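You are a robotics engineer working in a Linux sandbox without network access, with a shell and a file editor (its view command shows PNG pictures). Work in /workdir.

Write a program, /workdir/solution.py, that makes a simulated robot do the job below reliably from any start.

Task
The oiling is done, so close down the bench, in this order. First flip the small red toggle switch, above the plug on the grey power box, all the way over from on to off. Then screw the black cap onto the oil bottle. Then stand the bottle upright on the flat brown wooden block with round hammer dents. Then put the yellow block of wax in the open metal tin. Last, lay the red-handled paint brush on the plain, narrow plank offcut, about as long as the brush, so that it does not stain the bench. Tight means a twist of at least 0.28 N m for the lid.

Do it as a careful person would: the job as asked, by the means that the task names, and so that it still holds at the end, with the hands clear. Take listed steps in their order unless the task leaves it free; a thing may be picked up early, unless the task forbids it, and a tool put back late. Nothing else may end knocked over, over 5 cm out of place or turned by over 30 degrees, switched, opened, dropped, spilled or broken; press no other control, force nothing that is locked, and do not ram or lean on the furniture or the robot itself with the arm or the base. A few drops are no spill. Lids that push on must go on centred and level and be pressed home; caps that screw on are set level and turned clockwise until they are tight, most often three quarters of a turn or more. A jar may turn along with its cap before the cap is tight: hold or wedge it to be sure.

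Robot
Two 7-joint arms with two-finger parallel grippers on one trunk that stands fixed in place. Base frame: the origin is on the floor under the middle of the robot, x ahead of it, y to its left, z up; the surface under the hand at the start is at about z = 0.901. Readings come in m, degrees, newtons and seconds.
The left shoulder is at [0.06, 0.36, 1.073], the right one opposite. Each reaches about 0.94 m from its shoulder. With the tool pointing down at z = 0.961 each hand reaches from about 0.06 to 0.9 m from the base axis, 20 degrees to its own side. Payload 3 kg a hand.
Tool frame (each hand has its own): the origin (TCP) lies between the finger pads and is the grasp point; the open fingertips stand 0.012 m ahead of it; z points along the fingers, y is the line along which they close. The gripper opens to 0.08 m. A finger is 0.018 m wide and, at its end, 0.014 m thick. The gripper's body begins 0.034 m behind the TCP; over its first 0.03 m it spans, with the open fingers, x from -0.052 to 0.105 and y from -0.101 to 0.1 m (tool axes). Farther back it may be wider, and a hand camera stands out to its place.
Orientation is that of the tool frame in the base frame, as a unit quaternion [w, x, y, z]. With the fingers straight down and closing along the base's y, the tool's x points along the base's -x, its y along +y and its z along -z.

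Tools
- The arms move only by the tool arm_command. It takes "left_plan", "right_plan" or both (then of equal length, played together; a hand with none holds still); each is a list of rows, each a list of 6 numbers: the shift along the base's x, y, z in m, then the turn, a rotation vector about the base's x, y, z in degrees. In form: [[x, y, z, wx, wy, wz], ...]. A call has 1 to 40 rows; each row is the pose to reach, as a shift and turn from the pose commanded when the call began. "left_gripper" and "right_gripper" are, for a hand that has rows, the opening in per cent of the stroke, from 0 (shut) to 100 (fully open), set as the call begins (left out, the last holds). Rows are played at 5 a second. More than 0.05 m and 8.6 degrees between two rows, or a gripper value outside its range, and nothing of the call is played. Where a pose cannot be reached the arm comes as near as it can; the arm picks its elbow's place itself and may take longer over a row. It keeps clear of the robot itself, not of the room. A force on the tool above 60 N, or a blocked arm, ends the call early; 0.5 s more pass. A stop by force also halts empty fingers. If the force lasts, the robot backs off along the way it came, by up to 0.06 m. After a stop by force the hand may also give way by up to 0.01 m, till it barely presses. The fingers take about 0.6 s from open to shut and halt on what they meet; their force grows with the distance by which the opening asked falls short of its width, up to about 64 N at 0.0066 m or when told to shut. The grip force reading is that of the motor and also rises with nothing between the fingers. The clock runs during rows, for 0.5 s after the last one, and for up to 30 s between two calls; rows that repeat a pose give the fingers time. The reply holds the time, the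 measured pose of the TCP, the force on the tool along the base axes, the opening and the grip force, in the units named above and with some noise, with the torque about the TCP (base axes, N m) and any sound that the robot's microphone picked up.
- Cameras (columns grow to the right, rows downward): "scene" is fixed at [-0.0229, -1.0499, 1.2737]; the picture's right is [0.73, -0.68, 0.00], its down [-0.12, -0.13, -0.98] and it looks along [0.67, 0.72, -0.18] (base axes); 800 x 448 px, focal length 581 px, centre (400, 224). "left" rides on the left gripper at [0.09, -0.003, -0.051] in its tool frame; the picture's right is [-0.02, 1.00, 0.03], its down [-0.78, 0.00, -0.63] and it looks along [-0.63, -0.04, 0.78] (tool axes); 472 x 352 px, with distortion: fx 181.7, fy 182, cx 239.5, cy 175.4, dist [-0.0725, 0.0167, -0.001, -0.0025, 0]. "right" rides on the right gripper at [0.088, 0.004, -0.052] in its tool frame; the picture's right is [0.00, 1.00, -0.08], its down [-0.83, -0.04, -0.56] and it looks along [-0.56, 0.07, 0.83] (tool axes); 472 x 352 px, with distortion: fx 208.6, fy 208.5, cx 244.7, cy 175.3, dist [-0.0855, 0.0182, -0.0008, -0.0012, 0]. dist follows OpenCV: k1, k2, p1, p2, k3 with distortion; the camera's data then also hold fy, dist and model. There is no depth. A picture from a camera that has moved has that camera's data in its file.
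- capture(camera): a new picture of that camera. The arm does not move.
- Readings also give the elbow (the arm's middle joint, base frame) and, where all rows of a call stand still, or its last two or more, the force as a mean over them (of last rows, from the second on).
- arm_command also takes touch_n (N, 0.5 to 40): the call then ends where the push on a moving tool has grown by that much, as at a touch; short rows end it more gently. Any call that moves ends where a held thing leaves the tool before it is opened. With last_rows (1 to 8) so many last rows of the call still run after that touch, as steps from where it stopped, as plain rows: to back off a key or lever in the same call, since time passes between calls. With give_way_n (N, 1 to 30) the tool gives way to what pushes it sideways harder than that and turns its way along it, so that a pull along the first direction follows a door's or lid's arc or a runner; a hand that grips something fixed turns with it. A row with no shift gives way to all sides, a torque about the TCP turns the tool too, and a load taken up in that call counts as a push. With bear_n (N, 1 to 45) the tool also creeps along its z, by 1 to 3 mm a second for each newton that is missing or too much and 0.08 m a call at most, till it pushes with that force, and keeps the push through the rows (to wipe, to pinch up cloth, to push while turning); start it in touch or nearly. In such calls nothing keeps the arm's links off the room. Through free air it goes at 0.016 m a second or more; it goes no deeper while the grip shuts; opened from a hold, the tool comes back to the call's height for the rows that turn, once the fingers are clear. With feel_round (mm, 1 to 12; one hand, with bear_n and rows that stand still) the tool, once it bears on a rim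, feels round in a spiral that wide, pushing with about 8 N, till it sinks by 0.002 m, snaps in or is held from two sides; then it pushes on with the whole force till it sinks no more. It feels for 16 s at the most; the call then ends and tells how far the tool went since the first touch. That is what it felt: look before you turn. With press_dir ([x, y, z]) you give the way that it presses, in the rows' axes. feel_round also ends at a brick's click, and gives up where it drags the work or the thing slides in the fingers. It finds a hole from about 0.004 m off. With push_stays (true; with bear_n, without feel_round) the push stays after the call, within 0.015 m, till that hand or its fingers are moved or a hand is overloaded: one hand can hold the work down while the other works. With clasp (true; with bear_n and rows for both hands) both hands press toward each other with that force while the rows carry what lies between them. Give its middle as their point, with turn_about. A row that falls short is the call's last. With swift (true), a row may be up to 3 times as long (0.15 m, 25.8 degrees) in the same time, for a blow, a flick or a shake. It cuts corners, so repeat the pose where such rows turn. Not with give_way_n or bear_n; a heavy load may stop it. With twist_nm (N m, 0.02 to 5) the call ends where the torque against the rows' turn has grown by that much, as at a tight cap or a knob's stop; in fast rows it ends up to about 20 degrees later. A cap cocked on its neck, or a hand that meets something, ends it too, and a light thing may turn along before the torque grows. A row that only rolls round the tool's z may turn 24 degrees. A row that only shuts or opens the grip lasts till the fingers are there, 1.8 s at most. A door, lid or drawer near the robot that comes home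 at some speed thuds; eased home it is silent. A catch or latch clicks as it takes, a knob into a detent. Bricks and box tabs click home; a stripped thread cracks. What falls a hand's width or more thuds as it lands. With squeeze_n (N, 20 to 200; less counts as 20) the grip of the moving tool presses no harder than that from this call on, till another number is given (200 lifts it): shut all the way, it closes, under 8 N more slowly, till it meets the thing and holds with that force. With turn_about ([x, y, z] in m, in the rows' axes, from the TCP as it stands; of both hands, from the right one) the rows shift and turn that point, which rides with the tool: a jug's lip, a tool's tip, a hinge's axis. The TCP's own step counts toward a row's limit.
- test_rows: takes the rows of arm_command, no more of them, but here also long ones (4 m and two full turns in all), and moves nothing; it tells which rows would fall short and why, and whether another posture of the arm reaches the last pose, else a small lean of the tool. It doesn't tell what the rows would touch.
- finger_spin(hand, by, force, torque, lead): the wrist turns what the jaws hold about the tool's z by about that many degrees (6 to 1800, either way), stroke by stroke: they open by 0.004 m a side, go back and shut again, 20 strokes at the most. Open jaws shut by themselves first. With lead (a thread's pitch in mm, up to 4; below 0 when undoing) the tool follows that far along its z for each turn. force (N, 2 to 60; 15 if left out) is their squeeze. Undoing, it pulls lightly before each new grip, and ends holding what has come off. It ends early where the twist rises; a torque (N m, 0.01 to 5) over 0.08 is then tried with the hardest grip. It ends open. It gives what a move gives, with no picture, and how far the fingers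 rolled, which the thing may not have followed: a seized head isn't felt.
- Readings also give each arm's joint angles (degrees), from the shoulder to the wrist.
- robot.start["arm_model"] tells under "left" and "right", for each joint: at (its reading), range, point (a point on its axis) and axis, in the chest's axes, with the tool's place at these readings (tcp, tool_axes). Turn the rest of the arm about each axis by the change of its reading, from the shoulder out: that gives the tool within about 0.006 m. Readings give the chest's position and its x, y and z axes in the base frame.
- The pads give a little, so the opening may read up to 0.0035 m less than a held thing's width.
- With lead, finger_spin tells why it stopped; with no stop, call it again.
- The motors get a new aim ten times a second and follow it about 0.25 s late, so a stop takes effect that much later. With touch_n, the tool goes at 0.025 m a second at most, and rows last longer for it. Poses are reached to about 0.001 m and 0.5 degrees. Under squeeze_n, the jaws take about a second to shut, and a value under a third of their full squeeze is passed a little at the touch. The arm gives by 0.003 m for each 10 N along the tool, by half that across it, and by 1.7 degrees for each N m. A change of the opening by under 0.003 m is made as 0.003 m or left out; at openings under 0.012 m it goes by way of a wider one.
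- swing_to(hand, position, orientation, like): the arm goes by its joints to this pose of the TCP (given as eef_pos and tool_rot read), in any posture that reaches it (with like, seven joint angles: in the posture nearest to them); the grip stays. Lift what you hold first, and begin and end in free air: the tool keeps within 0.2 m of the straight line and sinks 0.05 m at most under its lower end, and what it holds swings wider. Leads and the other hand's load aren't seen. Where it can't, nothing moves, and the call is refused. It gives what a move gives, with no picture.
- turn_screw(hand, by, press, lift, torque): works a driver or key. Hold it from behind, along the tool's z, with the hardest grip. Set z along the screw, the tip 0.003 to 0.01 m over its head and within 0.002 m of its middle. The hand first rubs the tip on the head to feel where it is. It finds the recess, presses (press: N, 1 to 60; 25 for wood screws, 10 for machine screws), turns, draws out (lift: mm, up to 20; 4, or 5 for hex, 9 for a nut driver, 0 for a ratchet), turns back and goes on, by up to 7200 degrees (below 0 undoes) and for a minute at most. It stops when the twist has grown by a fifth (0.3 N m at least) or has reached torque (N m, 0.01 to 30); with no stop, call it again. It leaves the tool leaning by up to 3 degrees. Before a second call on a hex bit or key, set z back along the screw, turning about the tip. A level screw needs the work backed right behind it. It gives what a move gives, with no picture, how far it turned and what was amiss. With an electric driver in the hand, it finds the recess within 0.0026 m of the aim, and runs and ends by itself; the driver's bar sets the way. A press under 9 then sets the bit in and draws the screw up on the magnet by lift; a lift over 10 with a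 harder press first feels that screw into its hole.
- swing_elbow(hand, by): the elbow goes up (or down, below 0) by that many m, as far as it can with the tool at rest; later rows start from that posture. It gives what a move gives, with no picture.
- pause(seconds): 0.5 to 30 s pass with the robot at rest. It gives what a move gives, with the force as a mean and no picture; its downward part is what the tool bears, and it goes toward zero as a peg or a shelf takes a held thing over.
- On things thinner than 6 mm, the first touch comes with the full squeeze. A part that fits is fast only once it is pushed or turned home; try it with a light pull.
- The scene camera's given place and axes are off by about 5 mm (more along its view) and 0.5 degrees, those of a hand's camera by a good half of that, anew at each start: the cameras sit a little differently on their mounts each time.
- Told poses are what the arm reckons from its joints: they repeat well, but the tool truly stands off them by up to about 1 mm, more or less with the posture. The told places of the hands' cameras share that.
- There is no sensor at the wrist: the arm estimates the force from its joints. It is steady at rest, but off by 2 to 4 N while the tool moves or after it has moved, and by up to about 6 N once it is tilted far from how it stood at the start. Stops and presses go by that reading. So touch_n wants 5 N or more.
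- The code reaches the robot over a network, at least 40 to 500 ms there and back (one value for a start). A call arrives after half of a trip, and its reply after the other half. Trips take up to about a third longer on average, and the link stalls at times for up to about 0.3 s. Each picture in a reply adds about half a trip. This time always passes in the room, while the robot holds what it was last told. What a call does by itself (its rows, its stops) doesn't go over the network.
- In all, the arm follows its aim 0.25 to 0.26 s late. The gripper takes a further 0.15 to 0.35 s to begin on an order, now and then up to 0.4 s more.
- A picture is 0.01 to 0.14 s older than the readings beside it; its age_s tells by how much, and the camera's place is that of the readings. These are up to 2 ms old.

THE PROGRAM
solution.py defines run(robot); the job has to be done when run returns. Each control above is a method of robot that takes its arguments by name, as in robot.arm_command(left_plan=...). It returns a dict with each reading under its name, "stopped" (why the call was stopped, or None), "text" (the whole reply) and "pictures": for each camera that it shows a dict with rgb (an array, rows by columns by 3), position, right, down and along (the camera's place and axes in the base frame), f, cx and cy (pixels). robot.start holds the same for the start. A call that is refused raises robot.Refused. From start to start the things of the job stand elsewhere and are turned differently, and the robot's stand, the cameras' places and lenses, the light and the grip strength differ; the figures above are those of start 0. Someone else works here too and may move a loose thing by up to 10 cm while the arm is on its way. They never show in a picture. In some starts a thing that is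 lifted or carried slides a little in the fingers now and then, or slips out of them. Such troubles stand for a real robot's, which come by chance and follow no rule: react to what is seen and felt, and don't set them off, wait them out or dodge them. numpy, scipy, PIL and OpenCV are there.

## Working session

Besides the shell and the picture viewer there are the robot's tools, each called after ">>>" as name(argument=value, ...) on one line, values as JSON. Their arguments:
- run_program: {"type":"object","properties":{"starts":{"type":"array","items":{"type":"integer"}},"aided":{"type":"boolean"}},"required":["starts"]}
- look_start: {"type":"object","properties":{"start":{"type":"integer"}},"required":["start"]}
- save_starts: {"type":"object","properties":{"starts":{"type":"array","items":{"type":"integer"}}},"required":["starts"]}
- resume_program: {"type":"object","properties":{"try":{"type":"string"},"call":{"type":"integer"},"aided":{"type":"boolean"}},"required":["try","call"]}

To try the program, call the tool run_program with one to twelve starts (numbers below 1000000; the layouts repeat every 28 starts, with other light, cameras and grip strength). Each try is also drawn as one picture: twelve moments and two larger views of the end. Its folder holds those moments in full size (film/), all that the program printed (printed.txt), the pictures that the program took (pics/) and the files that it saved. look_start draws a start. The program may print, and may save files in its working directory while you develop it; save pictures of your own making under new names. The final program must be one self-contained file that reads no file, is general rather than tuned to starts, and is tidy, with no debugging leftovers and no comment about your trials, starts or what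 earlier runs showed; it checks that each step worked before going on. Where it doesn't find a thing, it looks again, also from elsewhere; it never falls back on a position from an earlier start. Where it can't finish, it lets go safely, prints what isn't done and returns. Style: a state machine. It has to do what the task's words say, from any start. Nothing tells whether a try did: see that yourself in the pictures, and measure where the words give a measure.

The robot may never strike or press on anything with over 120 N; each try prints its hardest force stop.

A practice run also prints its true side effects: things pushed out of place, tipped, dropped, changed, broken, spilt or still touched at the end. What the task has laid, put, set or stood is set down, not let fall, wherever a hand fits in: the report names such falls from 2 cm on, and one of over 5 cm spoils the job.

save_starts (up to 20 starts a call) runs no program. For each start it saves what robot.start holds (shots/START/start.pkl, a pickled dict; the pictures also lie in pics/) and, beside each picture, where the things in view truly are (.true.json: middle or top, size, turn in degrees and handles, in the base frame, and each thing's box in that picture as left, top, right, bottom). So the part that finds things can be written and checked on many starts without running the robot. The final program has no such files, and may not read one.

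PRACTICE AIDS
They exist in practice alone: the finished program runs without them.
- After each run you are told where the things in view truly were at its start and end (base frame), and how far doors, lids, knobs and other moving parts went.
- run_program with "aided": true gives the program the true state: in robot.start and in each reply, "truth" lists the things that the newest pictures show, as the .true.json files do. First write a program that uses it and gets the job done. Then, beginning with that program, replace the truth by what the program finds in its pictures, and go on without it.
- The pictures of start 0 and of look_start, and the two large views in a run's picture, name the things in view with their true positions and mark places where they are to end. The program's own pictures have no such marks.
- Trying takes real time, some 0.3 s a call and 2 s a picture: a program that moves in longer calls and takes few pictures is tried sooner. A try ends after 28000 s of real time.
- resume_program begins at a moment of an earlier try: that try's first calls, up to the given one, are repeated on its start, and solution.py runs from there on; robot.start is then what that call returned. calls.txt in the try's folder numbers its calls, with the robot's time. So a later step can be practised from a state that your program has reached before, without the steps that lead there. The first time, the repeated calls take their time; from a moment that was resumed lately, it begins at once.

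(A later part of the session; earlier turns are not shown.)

>>> run_program(starts=[148,149,150,151,152,153,154,155,156,157,160,162])

```text
start 148: the program ran to its end; ended at 250 s after 138 calls; force stops 0; side effects: none; picture: runs/063_start148/film.png
truly, at the start (base frame, m): power switch middle [0.793, -0.664, 1.109], turned to 24.9 degrees (shut -25.0, open 25.0); linseed oil bottle middle [0.543, -0.265, 0.987], turned -64.0 degrees; striking block middle [0.578, -0.002, 0.915], turned 135.0 degrees; beeswax block middle [0.644, -0.36, 0.915], turned -125.0 degrees; open tin middle [0.891, -0.432, 0.934], turned -165.0 degrees; paint brush middle [0.565, -0.505, 0.911], turned -41.0 degrees; wood offcut middle [0.434, -0.189, 0.92], turned 44.0 degrees; lid middle [0.502, -0.331, 0.911], turned -44.0 degrees
truly, at the end (base frame, m): power switch middle [0.793, -0.664, 1.096], turned to -25.0 degrees (shut -25.0, open 25.0); linseed oil bottle middle [0.577, -0.003, 1.011], turned 38.0 degrees; striking block middle [0.578, -0.002, 0.915], turned 135.0 degrees; beeswax block middle [0.891, -0.431, 0.935], turned -165.0 degrees; open tin middle [0.891, -0.431, 0.934], turned -165.0 degrees; paint brush middle [0.435, -0.192, 0.946], turned 44.0 degrees; wood offcut middle [0.434, -0.189, 0.92], turned 44.0 degrees
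truly, parts that move: power switch turns from -25 (shut) to 25 (open) degrees: 24.9 at the start, -25 to 24.9 on the way, -25 at the end; vice jaw slides from -70 (shut) to 49 (open) mm: -0 at the start, -0 to -0 on the way, -0 at the end; square lock nut turns from 0 (shut) to 180 (open) degrees: 180 at the start, 180 to 180 on the way, 180 at the end; bolt drawer slides from 0 (shut) to 330 (open) mm: 0 at the start, 0 to 0 on the way, 0 at the end; vice handle turns from 0 (shut) to 360 (open) degrees: -0 at the start, -0 to -0 on the way, -0 at the end; second timber screw slides from 0 (shut) to 35 (open) mm: 0 at the start, 0 to 0 on the way, 0 at the end
twist n3 max 0.88 end 0.26
All done.

start 149: the program ran to its end; ended at 196 s after 116 calls; force stops 0; side effects: none; picture: runs/063_start149/film.png
truly, at the start (base frame, m): power switch middle [0.819, -0.682, 1.102], turned to 24.9 degrees (shut -25.0, open 25.0); linseed oil bottle middle [0.636, -0.263, 0.979], turned 175.0 degrees; striking block middle [0.739, -0.151, 0.909], turned -159.0 degrees; beeswax block middle [0.592, -0.45, 0.907], turned 38.0 degrees; open tin middle [0.851, -0.337, 0.926], turned 60.0 degrees; paint brush middle [0.676, -0.622, 0.904], turned -51.0 degrees; wood offcut middle [0.471, -0.181, 0.912], turned -171.0 degrees
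truly, at the end (base frame, m): power switch middle [0.819, -0.682, 1.089], turned to -25.0 degrees (shut -25.0, open 25.0); linseed oil bottle middle [0.738, -0.15, 1.006], turned -83.0 degrees; striking block middle [0.739, -0.151, 0.909], turned -159.0 degrees; beeswax block middle [0.852, -0.338, 0.928], turned 150.0 degrees; open tin middle [0.852, -0.338, 0.926], turned 59.0 degrees; paint brush middle [0.469, -0.181, 0.936], turned 8.0 degrees; wood offcut middle [0.471, -0.181, 0.912], turned -171.0 degrees
truly, parts that move: power switch turns from -25 (shut) to 25 (open) degrees: 24.9 at the start, -25 to 24.9 on the way, -25 at the end; vice jaw slides from -70 (shut) to 49 (open) mm: -0 at the start, -0 to -0 on the way, -0 at the end; square lock nut turns from 0 (shut) to 180 (open) degrees: 180 at the start, 180 to 180 on the way, 180 at the end; bolt drawer slides from 0 (shut) to 330 (open) mm: 0 at the start, 0 to 0 on the way, 0 at the end; vice handle turns from 0 (shut) to 360 (open) degrees: -0 at the start, -0 to -0 on the way, -0 at the end; second timber screw slides from 0 (shut) to 35 (open) mm: 0 at the start, 0 to 0 on the way, 0 at the end; first timber screw slides from 0 (shut) to 35 (open) mm: 0 at the start, 0 to 0 on the way, 0 at the end
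twist n3 max 0.84 end 0.27
arm gap 0.016 call 87 go<inspect<home_in
All done.

start 150: the program ran to its end; ended at 195 s after 117 calls; force stops 0; side effects: none; picture: runs/063_start150/film.png
truly, at the start (base frame, m): power switch middle [0.857, -0.607, 1.107], turned to 24.9 degrees (shut -25.0, open 25.0); linseed oil bottle middle [0.662, -0.212, 0.985], turned 117.0 degrees; striking block middle [0.777, -0.077, 0.913], turned -32.0 degrees; beeswax block middle [0.727, -0.274, 0.913], turned 58.0 degrees; open tin middle [0.929, -0.303, 0.932], turned -104.0 degrees; paint brush middle [0.667, -0.484, 0.909], turned -44.0 degrees; wood offcut middle [0.535, -0.038, 0.919], turned 24.0 degrees; lid middle [0.563, -0.249, 0.909], turned -26.0 degrees
truly, at the end (base frame, m): power switch middle [0.857, -0.607, 1.094], turned to -25.0 degrees (shut -25.0, open 25.0); linseed oil bottle middle [0.779, -0.074, 1.01], turned -141.0 degrees; striking block middle [0.777, -0.077, 0.913], turned -32.0 degrees; beeswax block middle [0.931, -0.304, 0.934], turned 13.0 degrees; open tin middle [0.931, -0.303, 0.932], turned -104.0 degrees; paint brush middle [0.534, -0.039, 0.945], turned 24.0 degrees; wood offcut middle [0.535, -0.038, 0.919], turned 24.0 degrees
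truly, parts that move: power switch turns from -25 (shut) to 25 (open) degrees: 24.9 at the start, -25 to 24.9 on the way, -25 at the end; vice jaw slides from -70 (shut) to 49 (open) mm: -0 at the start, -0 to -0 on the way, -0 at the end; vice handle turns from 0 (shut) to 360 (open) degrees: -0 at the start, -0 to -0 on the way, -0 at the end; bolt drawer slides from 0 (shut) to 330 (open) mm: 0 at the start, 0 to 0 on the way, 0 at the end; second timber screw slides from 0 (shut) to 35 (open) mm: 0 at the start, 0 to 0 on the way, 0 at the end; first timber screw slides from 0 (shut) to 35 (open) mm: 0 at the start, 0 to 0 on the way, 0 at the end
twist n3 max 0.76 end 0.23
All done.

start 151: the program ran to its end; ended at 198 s after 102 calls; force stops 0; side effects: none; picture: runs/063_start151/film.png
truly, at the start (base frame, m): power switch middle [0.811, -0.636, 1.108], turned to 24.9 degrees (shut -25.0, open 25.0); linseed oil bottle middle [0.617, -0.297, 0.986], turned -6.0 degrees; striking block middle [0.655, -0.142, 0.915], turned -35.0 degrees; beeswax block middle [0.432, -0.305, 0.914], turned 76.0 degrees; open tin middle [0.796, -0.3, 0.933], turned -18.0 degrees; paint brush middle [0.648, -0.575, 0.91], turned 140.0 degrees; wood offcut middle [0.523, -0.037, 0.919], turned -129.0 degrees
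truly, at the end (base frame, m): power switch middle [0.811, -0.636, 1.096], turned to -25.0 degrees (shut -25.0, open 25.0); linseed oil bottle middle [0.654, -0.142, 1.012], turned 108.0 degrees; striking block middle [0.655, -0.142, 0.915], turned -35.0 degrees; beeswax block middle [0.794, -0.3, 0.934], turned 84.0 degrees; open tin middle [0.794, -0.3, 0.933], turned -19.0 degrees; paint brush middle [0.522, -0.037, 0.944], turned 53.0 degrees; wood offcut middle [0.523, -0.037, 0.919], turned -129.0 degrees
truly, parts that move: power switch turns from -25 (shut) to 25 (open) degrees: 24.9 at the start, -25 to 24.9 on the way, -25 at the end; vice jaw slides from -70 (shut) to 49 (open) mm: -0 at the start, -0 to -0 on the way, -0 at the end; vice handle turns from 0 (shut) to 360 (open) degrees: -0 at the start, -0 to -0 on the way, -0 at the end; bolt drawer slides from 0 (shut) to 330 (open) mm: 0 at the start, 0 to 0 on the way, 0 at the end; second timber screw slides from 0 (shut) to 35 (open) mm: 0 at the start, 0 to 0 on the way, 0 at the end
twist n3 max 0.94 end 0.52
All done.

start 152: the program ran to its end; ended at 196 s after 102 calls; force stops 0; side effects: none; picture: runs/063_start152/film.png
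truly, at the start (base frame, m): power switch middle [0.844, -0.611, 1.1], turned to 24.9 degrees (shut -25.0, open 25.0); linseed oil bottle middle [0.643, -0.313, 0.977], turned 119.0 degrees; striking block middle [0.707, -0.082, 0.905], turned 102.0 degrees; beeswax block middle [0.583, -0.396, 0.905], turned 151.0 degrees; open tin middle [0.884, -0.358, 0.924], turned 111.0 degrees; paint brush middle [0.615, -0.51, 0.902], turned -41.0 degrees; wood offcut middle [0.492, -0.063, 0.911], turned -132.0 degrees
truly, at the end (base frame, m): power switch middle [0.844, -0.611, 1.087], turned to -25.0 degrees (shut -25.0, open 25.0); linseed oil bottle middle [0.705, -0.081, 1.001], turned -126.0 degrees; striking block middle [0.707, -0.082, 0.905], turned 102.0 degrees; beeswax block middle [0.889, -0.355, 0.926], turned 28.0 degrees; open tin middle [0.889, -0.356, 0.924], turned 109.0 degrees; paint brush middle [0.494, -0.059, 0.936], turned 47.0 degrees; wood offcut middle [0.492, -0.063, 0.911], turned -132.0 degrees
truly, parts that move: power switch turns from -25 (shut) to 25 (open) degrees: 24.9 at the start, -25 to 24.9 on the way, -25 at the end; vice jaw slides from -70 (shut) to 49 (open) mm: -0 at the start, -0 to -0 on the way, -0 at the end; vice handle turns from 0 (shut) to 360 (open) degrees: -0 at the start, -0 to -0 on the way, -0 at the end; square lock nut turns from 0 (shut) to 180 (open) degrees: 180 at the start, 180 to 180 on the way, 180 at the end; bolt drawer slides from 0 (shut) to 330 (open) mm: 0 at the start, 0 to 0 on the way, 0 at the end; second timber screw slides from 0 (shut) to 35 (open) mm: 0 at the start, 0 to 0 on the way, 0 at the end; first timber screw slides from 0 (shut) to 35 (open) mm: 0 at the start, 0 to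 0 on the way, 0 at the end
twist n4 max 0.80 end 0.34
All done.

start 153: the program ran to its end; ended at 292 s after 129 calls; force stops 0; side effects: none; picture: runs/063_start153/film.png
truly, at the start (base frame, m): power switch middle [0.712, -0.679, 1.109], turned to 24.9 degrees (shut -25.0, open 25.0); linseed oil bottle middle [0.556, -0.244, 0.986], turned 129.0 degrees; striking block middle [0.587, 0.052, 0.915], turned -144.0 degrees; beeswax block middle [0.541, -0.403, 0.914], turned 36.0 degrees; open tin middle [0.747, -0.141, 0.934], turned 130.0 degrees; paint brush middle [0.544, -0.547, 0.911], turned -53.0 degrees; wood offcut middle [0.357, -0.069, 0.92], turned 38.0 degrees
truly, at the end (base frame, m): power switch middle [0.712, -0.679, 1.096], turned to -25.0 degrees (shut -25.0, open 25.0); linseed oil bottle middle [0.585, 0.053, 1.011], turned -129.0 degrees; striking block middle [0.587, 0.052, 0.915], turned -144.0 degrees; beeswax block middle [0.747, -0.143, 0.936], turned 48.0 degrees; open tin middle [0.747, -0.144, 0.934], turned 130.0 degrees; paint brush middle [0.361, -0.07, 0.946], turned -142.0 degrees; wood offcut middle [0.357, -0.069, 0.92], turned 38.0 degrees
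truly, parts that move: power switch turns from -25 (shut) to 25 (open) degrees: 24.9 at the start, -25 to 24.9 on the way, -25 at the end; vice jaw slides from -70 (shut) to 49 (open) mm: -0 at the start, -0 to -0 on the way, -0 at the end; square lock nut turns from 0 (shut) to 180 (open) degrees: 180 at the start, 180 to 180 on the way, 180 at the end; vice handle turns from 0 (shut) to 360 (open) degrees: -0 at the start, -0 to -0 on the way, -0 at the end; bolt drawer slides from 0 (shut) to 330 (open) mm: 0 at the start, 0 to 0 on the way, 0 at the end; second timber screw slides from 0 (shut) to 35 (open) mm: 0 at the start, 0 to 0 on the way, 0 at the end
twist n4 max 0.94 end 0.47
All done.

start 154: the program ran to its end; ended at 306 s after 152 calls; force stops 0; side effects: none; picture: runs/063_start154/film.png
truly, at the start (base frame, m): power switch middle [0.851, -0.525, 1.109], turned to 24.9 degrees (shut -25.0, open 25.0); linseed oil bottle middle [0.623, -0.158, 0.987], turned 25.0 degrees; striking block middle [0.669, 0.064, 0.916], turned -92.0 degrees; beeswax block middle [0.657, -0.266, 0.915], turned -131.0 degrees; open tin middle [0.858, -0.243, 0.934], turned 155.0 degrees; paint brush middle [0.654, -0.42, 0.911], turned -46.0 degrees; wood offcut middle [0.451, -0.016, 0.92], turned 154.0 degrees; lid middle [0.557, -0.196, 0.911], turned -50.0 degrees
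truly, at the end (base frame, m): power switch middle [0.851, -0.525, 1.096], turned to -25.0 degrees (shut -25.0, open 25.0); linseed oil bottle middle [0.668, 0.064, 1.013], turned 131.0 degrees; striking block middle [0.669, 0.064, 0.916], turned -92.0 degrees; beeswax block middle [0.861, -0.243, 0.936], turned -16.0 degrees; open tin middle [0.861, -0.243, 0.934], turned 156.0 degrees; paint brush middle [0.448, -0.012, 0.946], turned -27.0 degrees; wood offcut middle [0.451, -0.016, 0.92], turned 154.0 degrees
truly, parts that move: power switch turns from -25 (shut) to 25 (open) degrees: 24.9 at the start, -25 to 24.9 on the way, -25 at the end; vice jaw slides from -70 (shut) to 49 (open) mm: -0 at the start, -0 to -0 on the way, -0 at the end; vice handle turns from 0 (shut) to 360 (open) degrees: -0 at the start, -0 to -0 on the way, -0 at the end; bolt drawer slides from 0 (shut) to 330 (open) mm: 0 at the start, 0 to 0 on the way, 0 at the end; second timber screw slides from 0 (shut) to 35 (open) mm: 0 at the start, 0 to 0 on the way, 0 at the end; first timber screw slides from 0 (shut) to 35 (open) mm: 0 at the start, 0 to 0 on the way, 0 at the end
twist n4 max 1.08 end 0.50
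All done.

start 155: the program ran to its end; ended at 229 s after 114 calls; force stops 0; side effects: none; picture: runs/063_start155/film.png
truly, at the start (base frame, m): power switch middle [0.887, -0.386, 1.109], turned to 24.9 degrees (shut -25.0, open 25.0); linseed oil bottle middle [0.609, -0.022, 0.986], turned 133.0 degrees; striking block middle [0.763, 0.093, 0.915], turned -34.0 degrees; beeswax block middle [0.701, -0.084, 0.914], turned 53.0 degrees; open tin middle [0.912, -0.058, 0.933], turned -135.0 degrees; paint brush middle [0.688, -0.281, 0.911], turned -46.0 degrees; wood offcut middle [0.518, 0.146, 0.918], turned 168.0 degrees
truly, at the end (base frame, m): power switch middle [0.887, -0.386, 1.096], turned to -25.0 degrees (shut -25.0, open 25.0); linseed oil bottle middle [0.764, 0.094, 1.012], turned -135.0 degrees; striking block middle [0.763, 0.093, 0.915], turned -34.0 degrees; beeswax block middle [0.91, -0.058, 0.935], turned -122.0 degrees; open tin middle [0.909, -0.058, 0.933], turned -136.0 degrees; paint brush middle [0.517, 0.147, 0.943], turned -15.0 degrees; wood offcut middle [0.518, 0.146, 0.918], turned 168.0 degrees
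truly, parts that move: power switch turns from -25 (shut) to 25 (open) degrees: 24.9 at the start, -25 to 24.9 on the way, -25 at the end; vice jaw slides from -70 (shut) to 49 (open) mm: -0 at the start, -0 to -0 on the way, -0 at the end; vice handle turns from 0 (shut) to 360 (open) degrees: -0 at the start, -0 to -0 on the way, -0 at the end; second timber screw slides from 0 (shut) to 35 (open) mm: 0 at the start, 0 to 0 on the way, 0 at the end; first timber screw slides from 0 (shut) to 35 (open) mm: 0 at the start, 0 to 0 on the way, 0 at the end; bolt drawer slides from 0 (shut) to 330 (open) mm: 0 at the start, 0 to 0 on the way, 0 at the end
twist n4 max 0.81 end 0.39
All done.

start 156: the program ran to its end; ended at 261 s after 128 calls; force stops 0; side effects: none; picture: runs/063_start156/film.png
truly, at the start (base frame, m): power switch middle [0.83, -0.575, 1.098], turned to 24.9 degrees (shut -25.0, open 25.0); linseed oil bottle middle [0.615, -0.173, 0.976], turned -176.0 degrees; striking block middle [0.744, 0.02, 0.905], turned 169.0 degrees; beeswax block middle [0.706, -0.257, 0.904], turned 106.0 degrees; open tin middle [0.922, -0.32, 0.923], turned -61.0 degrees; paint brush middle [0.653, -0.438, 0.9], turned -52.0 degrees; wood offcut middle [0.531, 0.04, 0.909], turned -128.0 degrees
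truly, at the end (base frame, m): power switch middle [0.83, -0.575, 1.085], turned to -25.0 degrees (shut -25.0, open 25.0); linseed oil bottle middle [0.746, 0.021, 1.003], turned -75.0 degrees; striking block middle [0.744, 0.02, 0.905], turned 169.0 degrees; beeswax block middle [0.922, -0.318, 0.925], turned 7.0 degrees; open tin middle [0.922, -0.318, 0.923], turned -61.0 degrees; paint brush middle [0.537, 0.039, 0.935], turned -128.0 degrees; wood offcut middle [0.531, 0.04, 0.909], turned -128.0 degrees
truly, parts that move: power switch turns from -25 (shut) to 25 (open) degrees: 24.9 at the start, -25 to 24.9 on the way, -25 at the end; vice jaw slides from -70 (shut) to 49 (open) mm: -0 at the start, -0 to -0 on the way, -0 at the end; vice handle turns from 0 (shut) to 360 (open) degrees: -0 at the start, -0 to -0 on the way, -0 at the end; square lock nut turns from 0 (shut) to 180 (open) degrees: 180 at the start, 180 to 180 on the way, 180 at the end; second timber screw slides from 0 (shut) to 35 (open) mm: 0 at the start, 0 to 0 on the way, 0 at the end; bolt drawer slides from 0 (shut) to 330 (open) mm: 0 at the start, 0 to 0 on the way, 0 at the end
twist n5 max 0.87 end 0.29
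All done.

start 157: the program ran to its end; ended at 202 s after 114 calls; force stops 0; side effects: none; picture: runs/063_start157/film.png
truly, at the start (base frame, m): power switch middle [0.787, -0.638, 1.106], turned to 24.9 degrees (shut -25.0, open 25.0); linseed oil bottle middle [0.625, -0.286, 0.984], turned -52.0 degrees; striking block middle [0.658, -0.089, 0.912], turned 47.0 degrees; beeswax block middle [0.532, -0.228, 0.912], turned -131.0 degrees; open tin middle [0.822, -0.351, 0.931], turned 130.0 degrees; paint brush middle [0.603, -0.513, 0.908], turned -47.0 degrees; wood offcut middle [0.389, -0.123, 0.916], turned 97.0 degrees; lid middle [0.483, -0.297, 0.908], turned -38.0 degrees
truly, at the end (base frame, m): power switch middle [0.787, -0.638, 1.094], turned to -25.0 degrees (shut -25.0, open 25.0); linseed oil bottle middle [0.657, -0.091, 1.008], turned 63.0 degrees; striking block middle [0.658, -0.089, 0.912], turned 47.0 degrees; beeswax block middle [0.822, -0.355, 0.932], turned -3.0 degrees; open tin middle [0.822, -0.355, 0.931], turned 126.0 degrees; paint brush middle [0.386, -0.125, 0.941], turned 97.0 degrees; wood offcut middle [0.389, -0.123, 0.916], turned 97.0 degrees
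truly, parts that move: power switch turns from -25 (shut) to 25 (open) degrees: 24.9 at the start, -25 to 24.9 on the way, -25 at the end; vice jaw slides from -70 (shut) to 49 (open) mm: -0 at the start, -0 to -0 on the way, -0 at the end; square lock nut turns from 0 (shut) to 180 (open) degrees: 180 at the start, 180 to 180 on the way, 180 at the end; bolt drawer slides from 0 (shut) to 330 (open) mm: 0 at the start, 0 to 0 on the way, 0 at the end; vice handle turns from 0 (shut) to 360 (open) degrees: -0 at the start, -0 to -0 on the way, -0 at the end; second timber screw slides from 0 (shut) to 35 (open) mm: 0 at the start, 0 to 0 on the way, 0 at the end; first timber screw slides from 0 (shut) to 35 (open) mm: 0 at the start, 0 to 0 on the way, 0 at the end
twist n3 max 0.96 end 0.43
All done.

start 160: the program ran to its end; ended at 195 s after 113 calls; force stops 0; side effects: none; picture: runs/063_start160/film.png
truly, at the start (base frame, m): power switch middle [0.791, -0.603, 1.114], turned to 24.9 degrees (shut -25.0, open 25.0); linseed oil bottle middle [0.642, -0.241, 0.992], turned 80.0 degrees; striking block middle [0.659, 0.028, 0.921], turned -49.0 degrees; beeswax block middle [0.464, -0.24, 0.92], turned -52.0 degrees; open tin middle [0.835, -0.316, 0.939], turned 49.0 degrees; paint brush middle [0.652, -0.533, 0.916], turned -43.0 degrees; wood offcut middle [0.377, -0.115, 0.926], turned -160.0 degrees; lid middle [0.541, -0.294, 0.916], turned -12.0 degrees
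truly, at the end (base frame, m): power switch middle [0.791, -0.603, 1.102], turned to -25.0 degrees (shut -25.0, open 25.0); linseed oil bottle middle [0.658, 0.029, 1.017], turned 175.0 degrees; striking block middle [0.659, 0.028, 0.921], turned -49.0 degrees; beeswax block middle [0.833, -0.32, 0.941], turned 7.0 degrees; open tin middle [0.832, -0.32, 0.939], turned 51.0 degrees; paint brush middle [0.379, -0.116, 0.953], turned -161.0 degrees; wood offcut middle [0.377, -0.115, 0.926], turned -160.0 degrees
truly, parts that move: power switch turns from -25 (shut) to 25 (open) degrees: 24.9 at the start, -25 to 24.9 on the way, -25 at the end; vice jaw slides from -70 (shut) to 49 (open) mm: -0 at the start, -0 to -0 on the way, -0 at the end; vice handle turns from 0 (shut) to 360 (open) degrees: -0 at the start, -0 to -0 on the way, -0 at the end; square lock nut turns from 0 (shut) to 180 (open) degrees: 180 at the start, 180 to 180 on the way, 180 at the end; second timber screw slides from 0 (shut) to 35 (open) mm: 0 at the start, 0 to 0 on the way, 0 at the end
twist n11 max 0.77 end 0.17
All done.

start 162: the program ran to its end; ended at 181 s after 109 calls; force stops 0; side effects: none; picture: runs/063_start162/film.png
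truly, at the start (base frame, m): power switch middle [0.813, -0.656, 1.103], turned to 24.9 degrees (shut -25.0, open 25.0); linseed oil bottle middle [0.564, -0.255, 0.981], turned 175.0 degrees; striking block middle [0.655, -0.128, 0.909], turned -33.0 degrees; beeswax block middle [0.787, -0.342, 0.909], turned 44.0 degrees; open tin middle [0.914, -0.409, 0.928], turned -16.0 degrees; paint brush middle [0.625, -0.555, 0.905], turned -39.0 degrees; wood offcut middle [0.469, -0.043, 0.913], turned 83.0 degrees; lid middle [0.527, -0.433, 0.905], turned -19.0 degrees
truly, at the end (base frame, m): power switch middle [0.813, -0.656, 1.091], turned to -25.0 degrees (shut -25.0, open 25.0); linseed oil bottle middle [0.654, -0.127, 1.005], turned -84.0 degrees; striking block middle [0.655, -0.128, 0.909], turned -33.0 degrees; beeswax block middle [0.914, -0.408, 0.93], turned -123.0 degrees; open tin middle [0.914, -0.408, 0.928], turned -16.0 degrees; paint brush middle [0.466, -0.044, 0.938], turned 81.0 degrees; wood offcut middle [0.469, -0.043, 0.913], turned 83.0 degrees
truly, parts that move: power switch turns from -25 (shut) to 25 (open) degrees: 24.9 at the start, -25 to 24.9 on the way, -25 at the end; vice jaw slides from -70 (shut) to 49 (open) mm: -0 at the start, -0 to -0 on the way, -0 at the end; vice handle turns from 0 (shut) to 360 (open) degrees: -0 at the start, -0 to -0 on the way, -0 at the end; bolt drawer slides from 0 (shut) to 330 (open) mm: 0 at the start, 0 to 0 on the way, 0 at the end; second timber screw slides from 0 (shut) to 35 (open) mm: 0 at the start, 0 to 0 on the way, 0 at the end
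twist n3 max 0.87 end 0.43
All done.
```

```bash
cd /workdir && ls src dev && cat dev/b.sh && dev/b.sh final && wc solution.py && diff -r src src_062 && echo same
```

```text
dev:
__pycache__
b.sh
base.py
collect.py
crop.py
data.py
e_thread.py
gh.py
kin.py
layouts.py
lg.sh
mont.py
moves.py
rel.py
replay.py
rundata.py
show.py
show2.py
slides.py
stat.py
sub.py
swivel.py
t_bias.py
t_cal.py
t_cap.py
t_close.py
t_col.py
t_fing.py
t_lift.py
t_pad.py
t_plan.py
t_survey.py
t_switch.py
taps.py
trace.py
v.py
x_drop.py
x_flip.py
x_move.py
x_prop.py
x_switch.py
x_undo.py

src:
10_geometry.py
20_arm.py
30_views.py
40_shapes.py
50_find.py
60_hand.py
70_bench.py
80_handling.py
90_job.py
#!/bin/bash
# usage: dev/b.sh [extra dev file]  -> traced solution.py ; dev/b.sh final -> clean
cd /workdir
if [ "$1" = final ]; then cat src/*.py > solution.py; else cat src/*.py dev/trace.py $1 > solution.py; fi
python -c "import ast;ast.parse(open('/workdir/solution.py').read())"
 1969 10740 95354 solution.py
same
```

```bash
cd /workdir && sed -n 1,520p solution.py
```

```text
"""Close down the bench: switch off, cap the oil bottle, put bottle, wax and brush away.

The things are found by fitting their outlines to several pictures of the hand cameras, every
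move is checked against a model of the arms and of what stands on the bench, and the job is a
state machine (class Job) whose states each verify their result before handing over.
Lengths are in metres and angles in degrees, in the base frame unless said otherwise.
"""
import itertools
from contextlib import suppress
from dataclasses import dataclass, replace
from enum import Enum, auto
from functools import partial

import cv2
import numpy as np
from scipy.optimize import least_squares
from scipy.spatial.transform import Rotation

# ---------------------------------------------------------------------------------- geometry

UP = np.array([0.0, 0.0, 1.0])
FINGERS_DOWN = np.diag([-1.0, 1.0, -1.0])


def rot(vector):
    return Rotation.from_rotvec(vector, degrees=True).as_matrix()


def rotvec(matrix):
    return Rotation.from_matrix(matrix).as_rotvec(degrees=True)


def norm(vectors):
    return np.linalg.norm(vectors, axis=-1)


def unit(vectors):
    return vectors / np.maximum(norm(vectors), 1e-12)[..., None]


def wrap(angle, period=360.0):
    return (angle + period / 2) % period - period / 2


def heading(vector):
    return float(np.degrees(np.arctan2(vector[1], vector[0])))


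def towards(angle):
    return np.array([np.cos(np.radians(angle)), np.sin(np.radians(angle)), 0.0])


def at_height(point, z):
    return np.array([point[0], point[1], z])


def tool_axes(yaw, tilt=0.0, roll=0.0):
    """Fingers down, the camera facing `yaw`; `tilt` swings the fingertips that way."""
    return rot(yaw * UP) @ rot([0, -tilt, 0]) @ rot([roll, 0, 0]) @ FINGERS_DOWN


def line(start, end, step=0.04, turn=8.0, long_way=False):
    """Poses from `start` (left out) to `end`; the turn about the vertical can go either way."""
    (p0, r0), (p1, r1) = start, end
    _, _, z, w = Rotation.from_matrix(r1 @ r0.T).as_quat()
    yaw = wrap(2 * np.degrees(np.arctan2(z, w)))
    lean = rotvec(rot(-yaw * UP) @ r1 @ r0.T)
    if long_way:
        yaw -= np.copysign(360, yaw)
    count = int(np.ceil(max(norm(p1 - p0) / step, np.hypot(yaw, norm(lean)) / turn, 1)))
    return [(p0 + t * (p1 - p0), rot(t * yaw * UP) @ rot(t * lean) @ r0)
            for t in np.arange(1, count + 1) / count]


@dataclass
class Solid:
    """An upright box, or without a yaw a cylinder or tube: `half` then holds its radii."""
    top: np.ndarray
    half: tuple
    yaw: float = None
    depth: float = 1.0

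    def distance(self, points):
        offset = points - self.top
        if self.yaw is None:
            radius = norm(offset[..., :2])
            gaps = [np.max([radius - self.half[0], *(bore - radius for bore in self.half[1:])], axis=0)]
        else:
            gaps = [np.abs(offset @ towards(self.yaw + 90 * i)) - self.half[i] for i in (0, 1)]
        gaps = np.stack(gaps + [np.maximum(offset[..., 2], -self.depth - offset[..., 2])], axis=-1)
        return norm(np.maximum(gaps, 0)) + np.minimum(gaps.max(axis=-1), 0)


def least_gaps(centres, radii, solids):
    """For each set of spheres in a stack, its least gap to the solids."""
    gaps = [(solid.distance(centres) - radii).min(axis=1) for solid in solids]
    return np.min([np.ones(len(centres)), *gaps], axis=0)


class Setback(Exception):
    """A step did not work out; the state machine decides what to try next."""


# --------------------------------------------------------------------------------- arm model

FULL_OPENING = 0.08
FINGERTIP = 0.012
WRIST_BEHIND, WRIST_ASIDE = 0.207, 0.088
EASY_WRIST_REACH = 0.695


def tool_pose(readings, side):
    axes = Rotation.from_quat(readings[side + "_tool_rot"], scalar_first=True)
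    return np.array(readings[side + "_eef_pos"]), axes.as_matrix()


class ArmModel:
    """Kinematics and a hull of spheres for one arm; the methods work on stacks of postures."""

    def __init__(self, start, side):
        model = start["arm_model"][side]
        chest, origin = np.array(start["chest axes"]).T, np.array(start["chest position"])
        self.mirror = 1 if side == "right" else -1
        self.zero = np.array(model["at"])
        self.low, self.high = np.array(model["range"]).T + [[4], [-4]]
        self.points = np.array(model["point"]) @ chest.T + origin
        self.axes = unit(np.array(model["axis"]) @ chest.T)
        self.tcp = chest @ model["tcp"] + origin
        self.tool = Rotation.from_matrix(chest @ np.array(model["tool_axes"]).T).as_matrix()
        self.cross = np.array([np.cross(np.eye(3), axis) for axis in self.axes])
        self.shoulder = self.points[0]
        picture, (tcp, tool) = start["pictures"][side], tool_pose(start, side)
        self.lens = tool.T @ (picture["position"] - tcp)
        self.body = self._body_spheres(tool.T @ picture["along"])

    def _body_spheres(self, view_axis):
        """Rows of x, y, z, radius in the tool frame: palm, wrist, camera and the box opposite."""
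        spheres = [(x, y, -0.037, 0.003) for x in (-0.015, 0.015)
                   for y in np.linspace(-0.09, 0.09, 13)]
        spheres += [(0, y, -0.058, 0.023) for y in np.linspace(-0.08, 0.08, 9)]
        spheres += [(0, y, z, 0.029) for y in np.linspace(-0.075, 0.075, 5) for z in (-0.085, -0.12)]
        spheres += [(0, 0, z, 0.047) for z in (-0.135, -0.17, -0.207, -0.245)]
        spheres += [(-0.047, y, z, 0.005) for y in (-0.014, 0.014) for z in (-0.048, -0.076)]
        across = np.cross(view_axis, [0, 1, 0])
        for depth, u, y in itertools.product((0.007, 0.024), (-0.008, 0.008), (-0.008, 0.008)):
            spheres.append((*(self.lens - depth * view_axis + u * across + [0, y, 0]), 0.006))
        spheres.append((0.055, 0, -0.08, 0.01))
        return np.array(spheres)

    @staticmethod
    def finger_spheres(opening):
        profile = ((0.005, 0.007), (0.009, 0.007), (0.009, -0.006), (0.015, -0.016), (0.021, -0.026))
        return np.array([(x, side * (opening / 2 + y), z, 0.005)
                         for side in (-1, 1) for x in (-0.005, 0.005) for y, z in profile])

    def forward(self, joints):
        """TCP, tool axes, joint points and joint axes."""
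        turns = np.radians(np.atleast_2d(joints) - self.zero)[..., None, None]
        steps = (np.eye(3) + np.sin(turns) * self.cross
                 + (1 - np.cos(turns)) * (self.cross @ self.cross))
        axes, shift = np.tile(np.eye(3), (len(turns), 1, 1)), np.zeros((len(turns), 3))
        points, directions = [], []
        for j in range(7):
            points.append(axes @ self.points[j] + shift)
            directions.append(axes @ self.axes[j])
            axes = axes @ steps[:, j]
            shift = points[j] - axes @ self.points[j]
        return (axes @ self.tcp + shift, axes @ self.tool,
                np.stack(points, axis=1), np.stack(directions, axis=1))

    def inverse(self, position, axes, joints, rounds):
        """Damped least squares from `joints`; returns the postures and what they still miss."""
        joints = np.array(np.atleast_2d(joints), float)
        low, high = np.minimum(self.low, joints), np.maximum(self.high, joints)
        for _ in range(rounds):
            tcp, tool, points, directions = self.forward(joints)
            error = np.hstack([position - tcp, np.radians(rotvec(axes @ tool.mT)) / 4])[..., None]
            miss = norm(error[..., 0])
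            if miss.max() < 2e-4:
                break
            jacobian = np.concatenate([np.cross(directions, tcp[:, None] - points),
                                       directions / 4], axis=2)
            pull = (jacobian @ error)[..., 0]
            jacobian[((joints <= low) & (pull < 0)) | ((joints >= high) & (pull > 0))] = 0
            damping = (2e-5 + 0.01 * miss + 0.3 * miss ** 2)[:, None, None] * np.eye(6)
            change = jacobian @ np.linalg.solve(jacobian.mT @ jacobian + damping, error)
            joints = np.clip(joints + np.degrees(change[..., 0]), low, high)
        return joints, miss

    def postures(self, poses):
        """Elbow-up postures for the poses: the index of its pose and the joints, for each."""
        index, seeds = [], []
        for i, (position, axes) in enumerate(poses):
            if self.wrist_reach(position, axes) < EASY_WRIST_REACH + 0.025:
                facing = heading(position - self.shoulder) * self.mirror
                for spin in (-135, 40):
                    index.append(i)
                    seeds.append([facing, 20, 0, 90, 0, 65, spin])
        if not index:
            return np.zeros(0, int), np.zeros((0, 7))
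        joints, miss = self.inverse(np.array([poses[i][0] for i in index]),
                                    np.array([poses[i][1] for i in index]), seeds, 45)
        return np.array(index)[miss < 5e-4], joints[miss < 5e-4]

    def follow(self, joints, poses):
        """The postures that the arm passes through along the poses, or None if it falls short."""
        passed = []
        for position, axes in poses:
            after, miss = self.inverse(position, axes, joints, 14)
            if miss[0] > 1e-3 or np.abs(after[0] - joints).max() > 35:
                return None
            joints = after[0]
            passed.append(joints)
        return np.array(passed)

    def wrist_reach(self, position, axes):
        """The least distance of the wrist from the shoulder with the tool at this pose."""
        flange = axes.T @ (position - self.shoulder) - [0, 0, WRIST_BEHIND]
        return float(np.hypot(flange[2], norm(flange[:2]) - WRIST_ASIDE))

    def drawn_in(self, position, axes):
        """The pose, shifted level towards the shoulder until it is in easy reach."""
        inward = unit(at_height(self.shoulder - position, 0))
        for _ in range(6):
            position = position + inward * max(self.wrist_reach(position, axes) - EASY_WRIST_REACH, 0)
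        return position, axes

    def strain(self, joints):
        """A cost that grows as joints come near their limits or the elbow straightens."""
        room = np.minimum(joints - self.low, self.high - joints)
        room[:, 3] = np.minimum(room[:, 3], joints[:, 3] - 27)
        return (np.maximum(1 - room / 22, 0) ** 2).sum(axis=1)

    def hull(self, joints, tool_spheres):
        """Centres (postures by spheres by 3) and radii of the given tool spheres and the arm."""
        tcp, tool, points, directions = self.forward(joints)
        elbow, wrist, bar = points[:, 3], points[:, 4], self.mirror * directions[:, 5]
        forearm = -self.mirror * directions[:, 4]
        links = [(self.shoulder + t * (points[:, 2] - self.shoulder), 0.062) for t in (0.5, 0.75)]
        links += [(elbow + t * directions[:, 3], 0.057) for t in (-0.06, 0, 0.06)]
        links += [(wrist + t * forearm, 0.057) for t in (0.32, 0.27, 0.22)]
        links += [(wrist + t * bar, 0.05) for t in (0, 0.04, 0.08)]
        links += [(wrist + t * forearm + s * bar, r) for t, s, r in
                  ((0.17, 0.04, 0.045), (0.12, 0.08, 0.035), (0.07, 0.09, 0.035))]
        links.append(((wrist + tcp - WRIST_BEHIND * tool[:, :, 2]) / 2, 0.05))
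        centres = np.concatenate([tcp[:, None] + tool_spheres[:, :3] @ tool.mT,
                                  np.stack([centre for centre, _ in links], axis=1)], axis=1)
        return centres, np.r_[tool_spheres[:, 3], [radius for _, radius in links]]


# ---------------------------------------------------------------------------------- pictures

NOMINAL_BENCH = 0.901


@dataclass
class Grid:
    """A square raster on a level plane: columns run along x, rows along y."""
    centre: np.ndarray
    reach: float
    cell: float

    @property
    def size(self):
        return (2 * int(self.reach / self.cell) + 1,) * 2

    def point(self, pixels, z):
        flat = self.centre[:2] + (np.asarray(pixels, float) - self.size[0] // 2) * self.cell
        return np.concatenate([flat, np.full(flat.shape[:-1] + (1,), z)], axis=-1)


def ramp(values, low, high):
    return np.clip((values - low) / (high - low), 0, 1)


def edge_field(tone):
    """Steps and thin dark lines, whatever their contrast, as vectors of the doubled angle."""
    dx, dy = (cv2.Sobel(tone, -1, i, 1 - i, scale=1 / 8) for i in (1, 0))
    mix = np.full((1, 3), 1 / 3)
    xx, xy, yy, grey = (cv2.transform(image, mix) for image in (dx * dx, dx * dy, dy * dy, tone))
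    contrast = cv2.dilate(xx + yy, np.ones((3, 3))) + 0.1 ** 2
    hxx, hxy, hyy = (cv2.Sobel(grey, -1, i, 2 - i, scale=1 / 4) for i in (2, 1, 0))
    valley = (hxx + hyy > 0) / np.sqrt((hxx - hyy) ** 2 + 4 * hxy ** 2 + 4 * (xx + yy) + 0.25 ** 2)
    return cv2.merge([(xx - yy) / contrast, 2 * xy / contrast,
                      (hxx - hyy) * valley, 2 * hxy * valley])


def colour_masks(rgb):
    red, green, blue = cv2.split(cv2.GaussianBlur(rgb, (0, 0), 0.7))
    total = red + green + blue + 25
    return {"red": ramp((red - green - np.maximum(green - blue, 0)) / total, 0.08, 0.22),
            "yellow": ramp((green - blue - 0.5 * np.abs(red - green)) / total, 0.07, 0.135),
            "green": ramp((green - np.maximum(red, blue)) / total, 0.0, 0.04),
            "grey": ramp((red - blue) / total, 0.13, 0.06),
            "wood": ramp((red - blue) / total, 0.02, 0.07),
            "dark": ramp(total, 230, 130)}


class View:
    """A hand camera's picture, free of lens distortion, with the robot's own parts masked.

    `mount` is the shift and turn by which the camera sits off its told place; all views of
    one camera share it.
    """
    SIZE = (520, 380)

    def __init__(self, picture, mount, spheres, radii):
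        self.mount = mount
        self.told_position = np.array(picture["position"])
        self.told_axes = np.array([picture[key] for key in ("right", "down", "along")]).T
        self.focal = picture["f"]
        lens = np.array([[self.focal, 0, picture["cx"]], [0, picture["fy"], picture["cy"]], [0, 0, 1]])
        self.matrix = np.array([[self.focal, 0, self.SIZE[0] / 2],
                                [0, self.focal, self.SIZE[1] / 2], [0, 0, 1]])
        maps = cv2.initUndistortRectifyMap(lens, np.array(picture["dist"]), None, self.matrix,
                                           self.SIZE, cv2.CV_32FC1)
        raw = np.asarray(picture["rgb"], np.float32)
        self.rgb = cv2.remap(raw, *maps, cv2.INTER_CUBIC, borderMode=cv2.BORDER_REPLICATE).clip(0)
        self.tone = cv2.GaussianBlur(np.sqrt(self.rgb + 8), (0, 0), 0.7)
        self.field, self.colours = edge_field(self.tone), colour_masks(self.rgb)
        self.clear = cv2.remap(np.ones(raw.shape[:2], np.float32), *maps, cv2.INTER_NEAREST)
        self.apply_mount()
        self._mask(spheres, radii)

    def apply_mount(self):
        self.position = self.told_position + self.told_axes @ self.mount[:3]
        self.axes = self.told_axes @ rot(self.mount[3:])

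    def _mask(self, spheres, radii):
        pixels = np.stack(np.meshgrid(*(np.arange(0, n, 4) + 1.5 for n in self.SIZE)), axis=-1)
        offsets, radii = spheres - self.position, radii + 0.002
        outside = norm(offsets) > radii + 0.03
        edge = np.sqrt(1 - (radii[outside] / norm(offsets[outside])) ** 2)
        free = (unit(self.rays(pixels)) @ unit(offsets[outside]).T < edge).all(axis=-1)
        self.clear *= cv2.resize(free.astype(np.float32), self.SIZE, interpolation=cv2.INTER_NEAREST)

    def hide(self, thing):
        """Mask what lies behind a thing, slice by slice along its length."""
        points = thing.outline[np.argsort(thing.shape.outline[:, 0])]
        pixels = self.project(points[(points - self.position) @ self.axes[:, 2] > 0.02]).astype(np.int32)
        step = len(points) // 8
        for first in range(0, len(pixels), step):
            cv2.fillConvexPoly(self.clear, cv2.convexHull(pixels[first:first + 2 * step]), 0)

    def shows(self, points):
        return self.sample(self.clear, self.project(points)) > 0.99

    def project(self, points):
        seen = (points - self.position) @ self.axes @ self.matrix.T
        return np.where(seen[..., 2:] > 0.02, seen[..., :2] / np.maximum(seen[..., 2:], 0.02), -99)

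    def rays(self, pixels):
        flat = (pixels - self.matrix[:2, 2]) / self.focal
        return flat @ self.axes[:, :2].T + self.axes[:, 2]

    def on_plane(self, pixels, z):
        rays = self.rays(pixels)
        return self.position + rays * (z - self.position[2]) / np.minimum(rays[..., 2:], -1e-3)

    @staticmethod
    def sample(image, pixels):
        spots = pixels.reshape(-1, pixels.shape[-2], 2).astype(np.float32)
        return cv2.remap(image, spots, None, cv2.INTER_LINEAR).reshape(pixels.shape[:-1]
                                                                       + image.shape[2:])

    def from_above(self, image, grid, z):
        """The image as it would be laid out on the level plane at height z."""
        plane = np.column_stack([[grid.cell, 0, 0], [0, grid.cell, 0],
                                 grid.point([0, 0], z) - self.position])
        return cv2.warpPerspective(image, self.matrix @ self.axes.T @ plane, grid.size,
                                   flags=cv2.INTER_LINEAR | cv2.WARP_INVERSE_MAP)

    def clear_from_above(self, grid, z):
        """Where that plane is seen unmasked and not at too flat an angle."""
        columns, rows = np.meshgrid(*(np.arange(n, dtype=np.float32) - n / 2 for n in self.SIZE))
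        down = -(columns * self.axes[2, 0] + rows * self.axes[2, 1] + self.focal * self.axes[2, 2])
        steep = down > 0.4 * np.sqrt(columns ** 2 + rows ** 2 + self.focal ** 2)
        return cv2.erode(self.from_above(self.clear * steep, grid, z), np.ones((5, 5)))


def matched_spots(views, grid):
    """Corners that two views both show near the bench top: view, pixel, other view, pixel."""
    half, slack = 7, 9
    flats = [view.from_above(view.tone.mean(axis=2), grid, NOMINAL_BENCH) for view in views]
    masks = [cv2.erode(view.clear_from_above(grid, NOMINAL_BENCH), np.ones((21, 21))) > 0.9
             for view in views]
    border = half + slack
    pairs = []
    for i, flat in enumerate(flats):
        inner = np.zeros(flat.shape, np.uint8)
        inner[border:-border, border:-border] = masks[i][border:-border, border:-border]
        corners = cv2.goodFeaturesToTrack(flat, 350, 0.001, 8, mask=inner, blockSize=7)
        for x, y in [] if corners is None else corners[:, 0].astype(int):
            patch = flat[y - half:y + half + 1, x - half:x + half + 1]
            for j in (j for j in range(len(views)) if j != i and masks[j][y, x]):
                window = flats[j][y - border:y + border + 1, x - border:x + border + 1]
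                fit = cv2.matchTemplate(window, patch, cv2.TM_CCOEFF_NORMED)
                _, best, _, (u, v) = cv2.minMaxLoc(fit)
                if best < 0.88 or min(u, v) == 0 or max(u, v) == 2 * slack:
                    continue
                near = fit[v - 1:v + 2, u - 1:u + 2].astype(float)
                slope = np.array([near[1, 2] - near[1, 0], near[2, 1] - near[0, 1]]) / 2
                skew = (near[0, 2] + near[2, 0] - near[0, 0] - near[2, 2]) / 4
                bend = np.array([[2 * best - near[1, 0] - near[1, 2], skew],
                                 [skew, 2 * best - near[0, 1] - near[2, 1]]])
                if np.linalg.eigvalsh(bend)[0] > max(0.015, 1 - best):
                    there = np.array([x + u, y + v]) - slack + np.linalg.solve(bend, slope)
                    pairs.append((i, views[i].project(grid.point([x, y], NOMINAL_BENCH)),
                                  j, views[j].project(grid.point(there, NOMINAL_BENCH))))
    return pairs


def calibrate(views, mounts, grid):
    """Set the cameras' mounts so that the views agree; returns the height of the bench top."""
    pairs = matched_spots(views, grid)
    if len(pairs) < 30:
        raise Setback("the pictures show too little of the bench")
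    first, first_pixels, second, second_pixels = map(np.array, zip(*pairs))
    owners, pixels = np.r_[first, second], np.r_[first_pixels, second_pixels]
    spread = np.r_[np.tile([0.003] * 3 + [0.3] * 3, len(mounts)), 0.01]

    def misfits(values, softness):
        for k, mount in enumerate(mounts):
            mount[:] = (values * spread)[6 * k:6 * k + 6]
        spots, slants = np.zeros((2, len(owners), 2))
        for i, view in enumerate(views):
            view.apply_mount()
            points = view.on_plane(pixels[owners == i], NOMINAL_BENCH + values[-1] * spread[-1])
            spots[owners == i] = points[:, :2]
            slants[owners == i] = (points - view.position)[:, :2] / (view.position - points)[:, 2:]
        apart, parallax = np.subtract(*np.split(spots, 2)), unit(np.subtract(*np.split(slants, 2)))
        sideways = (apart[:, 0] * parallax[:, 1] - apart[:, 1] * parallax[:, 0]) / softness
        upward = (apart * parallax).sum(axis=1) / softness
        errors = np.r_[sideways, upward]
        return np.r_[errors / np.sqrt(1 + errors ** 2), values * 0.0007 / softness]

    values = np.zeros(len(spread))
    for softness in (0.006, 0.003, 0.0015):
        values = least_squares(misfits, values, args=(softness,), max_nfev=25).x
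    misfits(values, 1)
    return NOMINAL_BENCH + values[-1] * spread[-1]


# ------------------------------------------------------------------------------------ shapes
#
# An outline is an array of samples: point, tangent, the normals of the two faces that meet
# there, and the kind of edge. A shape's origin is the middle of its foot.

STEP, DARK_LINE, SILHOUETTE = 0, 1, 2

CAP_RADIUS, CAP_HEIGHT = 0.016, 0.016
BOTTLE_RADIUS, BOTTLE_HEIGHT, CAPPED_HEIGHT = 0.032, 0.168, 0.173
TIN_RADIUS, TIN_BORE, TIN_HEIGHT, TIN_FLOOR = 0.0425, 0.0405, 0.062, 0.004
WAX_SIZE = np.array([0.065, 0.040, 0.024])
BLOCK_SIZE = np.array([0.161, 0.111, 0.025])
OFFCUT_SIZE = np.array([0.235, 0.068, 0.034])
BRUSH_SIZE = np.array([0.220, 0.051, 0.017])
HANDLE_MIDDLE = np.array([-0.042, 0.0, 0.009])
LEVER_HEIGHT, LEVER_LENGTH, LEVER_THROW = 0.200, 0.030, 25.0


def segment(a, b, faces=(UP, UP), kind=STEP, count=None):
    a, b = np.array(a, float), np.array(b, float)
    count = count or int(np.clip(norm(b - a) / 0.008, 2, 12))
    return np.array([[*(a + t * (b - a)), *unit(b - a), *faces[0], *faces[1], kind]
                     for t in (np.arange(count) + 0.5) / count])


def polyline(corners, face=UP):
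    return np.vstack([segment(a, b, (face, face)) for a, b in zip(corners, corners[1:])])


def circle(radius, z, on_wall=False, kind=STEP, count=32):
    return np.array([[*(radius * towards(a) + z * UP), *towards(a + 90),
                      *np.tile(towards(a) if on_wall else UP, 2), kind]
                     for a in np.arange(count) * 360 / count])


def flanks(radius, low, high, count):
    return np.vstack([segment(radius * towards(a) + low * UP, radius * towards(a) + high * UP,
                              (towards(a - 5), towards(a + 5)), SILHOUETTE, count)
                      for a in range(0, 360, 10)])


def box_outline(size):
    axes, parts = np.eye(3), []
    for (i, j, k), a, b in itertools.product(((0, 1, 2), (1, 2, 0), (2, 0, 1)), (-1, 1), (-1, 1)):
        middle = (a * axes[j] + b * axes[k] + UP) * size / 2
        parts.append(segment(middle - axes[i] * size / 2, middle + axes[i] * size / 2,
                             (a * axes[j], b * axes[k])))
    return np.vstack(parts)


def ring(radius, z):
    return circle(radius, z, count=10)[:, :3]


def lattice(xs, ys, zs):
    return np.array(list(itertools.product(xs, ys, zs)), float)


@dataclass(eq=False)
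class Shape:
    """What a thing looks like and how much room it takes."""
    outline: np.ndarray
    patches: list           # (colour, points that show it); "not ..." for points that don't
    level: float            # height of the part by which it is first spotted
    solids: list            # (x, y, top, half sizes or radii)
    period: float = 0.0     # turn after which it looks the same; 0 if round
    scales: tuple = (1.0,)
    upright: bool = False   # its turn shows in its front only, not from above
    least: float = 0.17     # the lowest score that counts as seen
    tumbled: tuple = ()     # its shapes when it lies on another face


def box_shape(size, colour, **options):
    inside = lattice((-0.3, 0, 0.3), (-0.25, 0.25), (1,)) * size
    return Shape(box_outline(size), [(colour, inside)], size[2],
                 [(0, 0, size[2], size[:2] / 2)], 180, **options)
```

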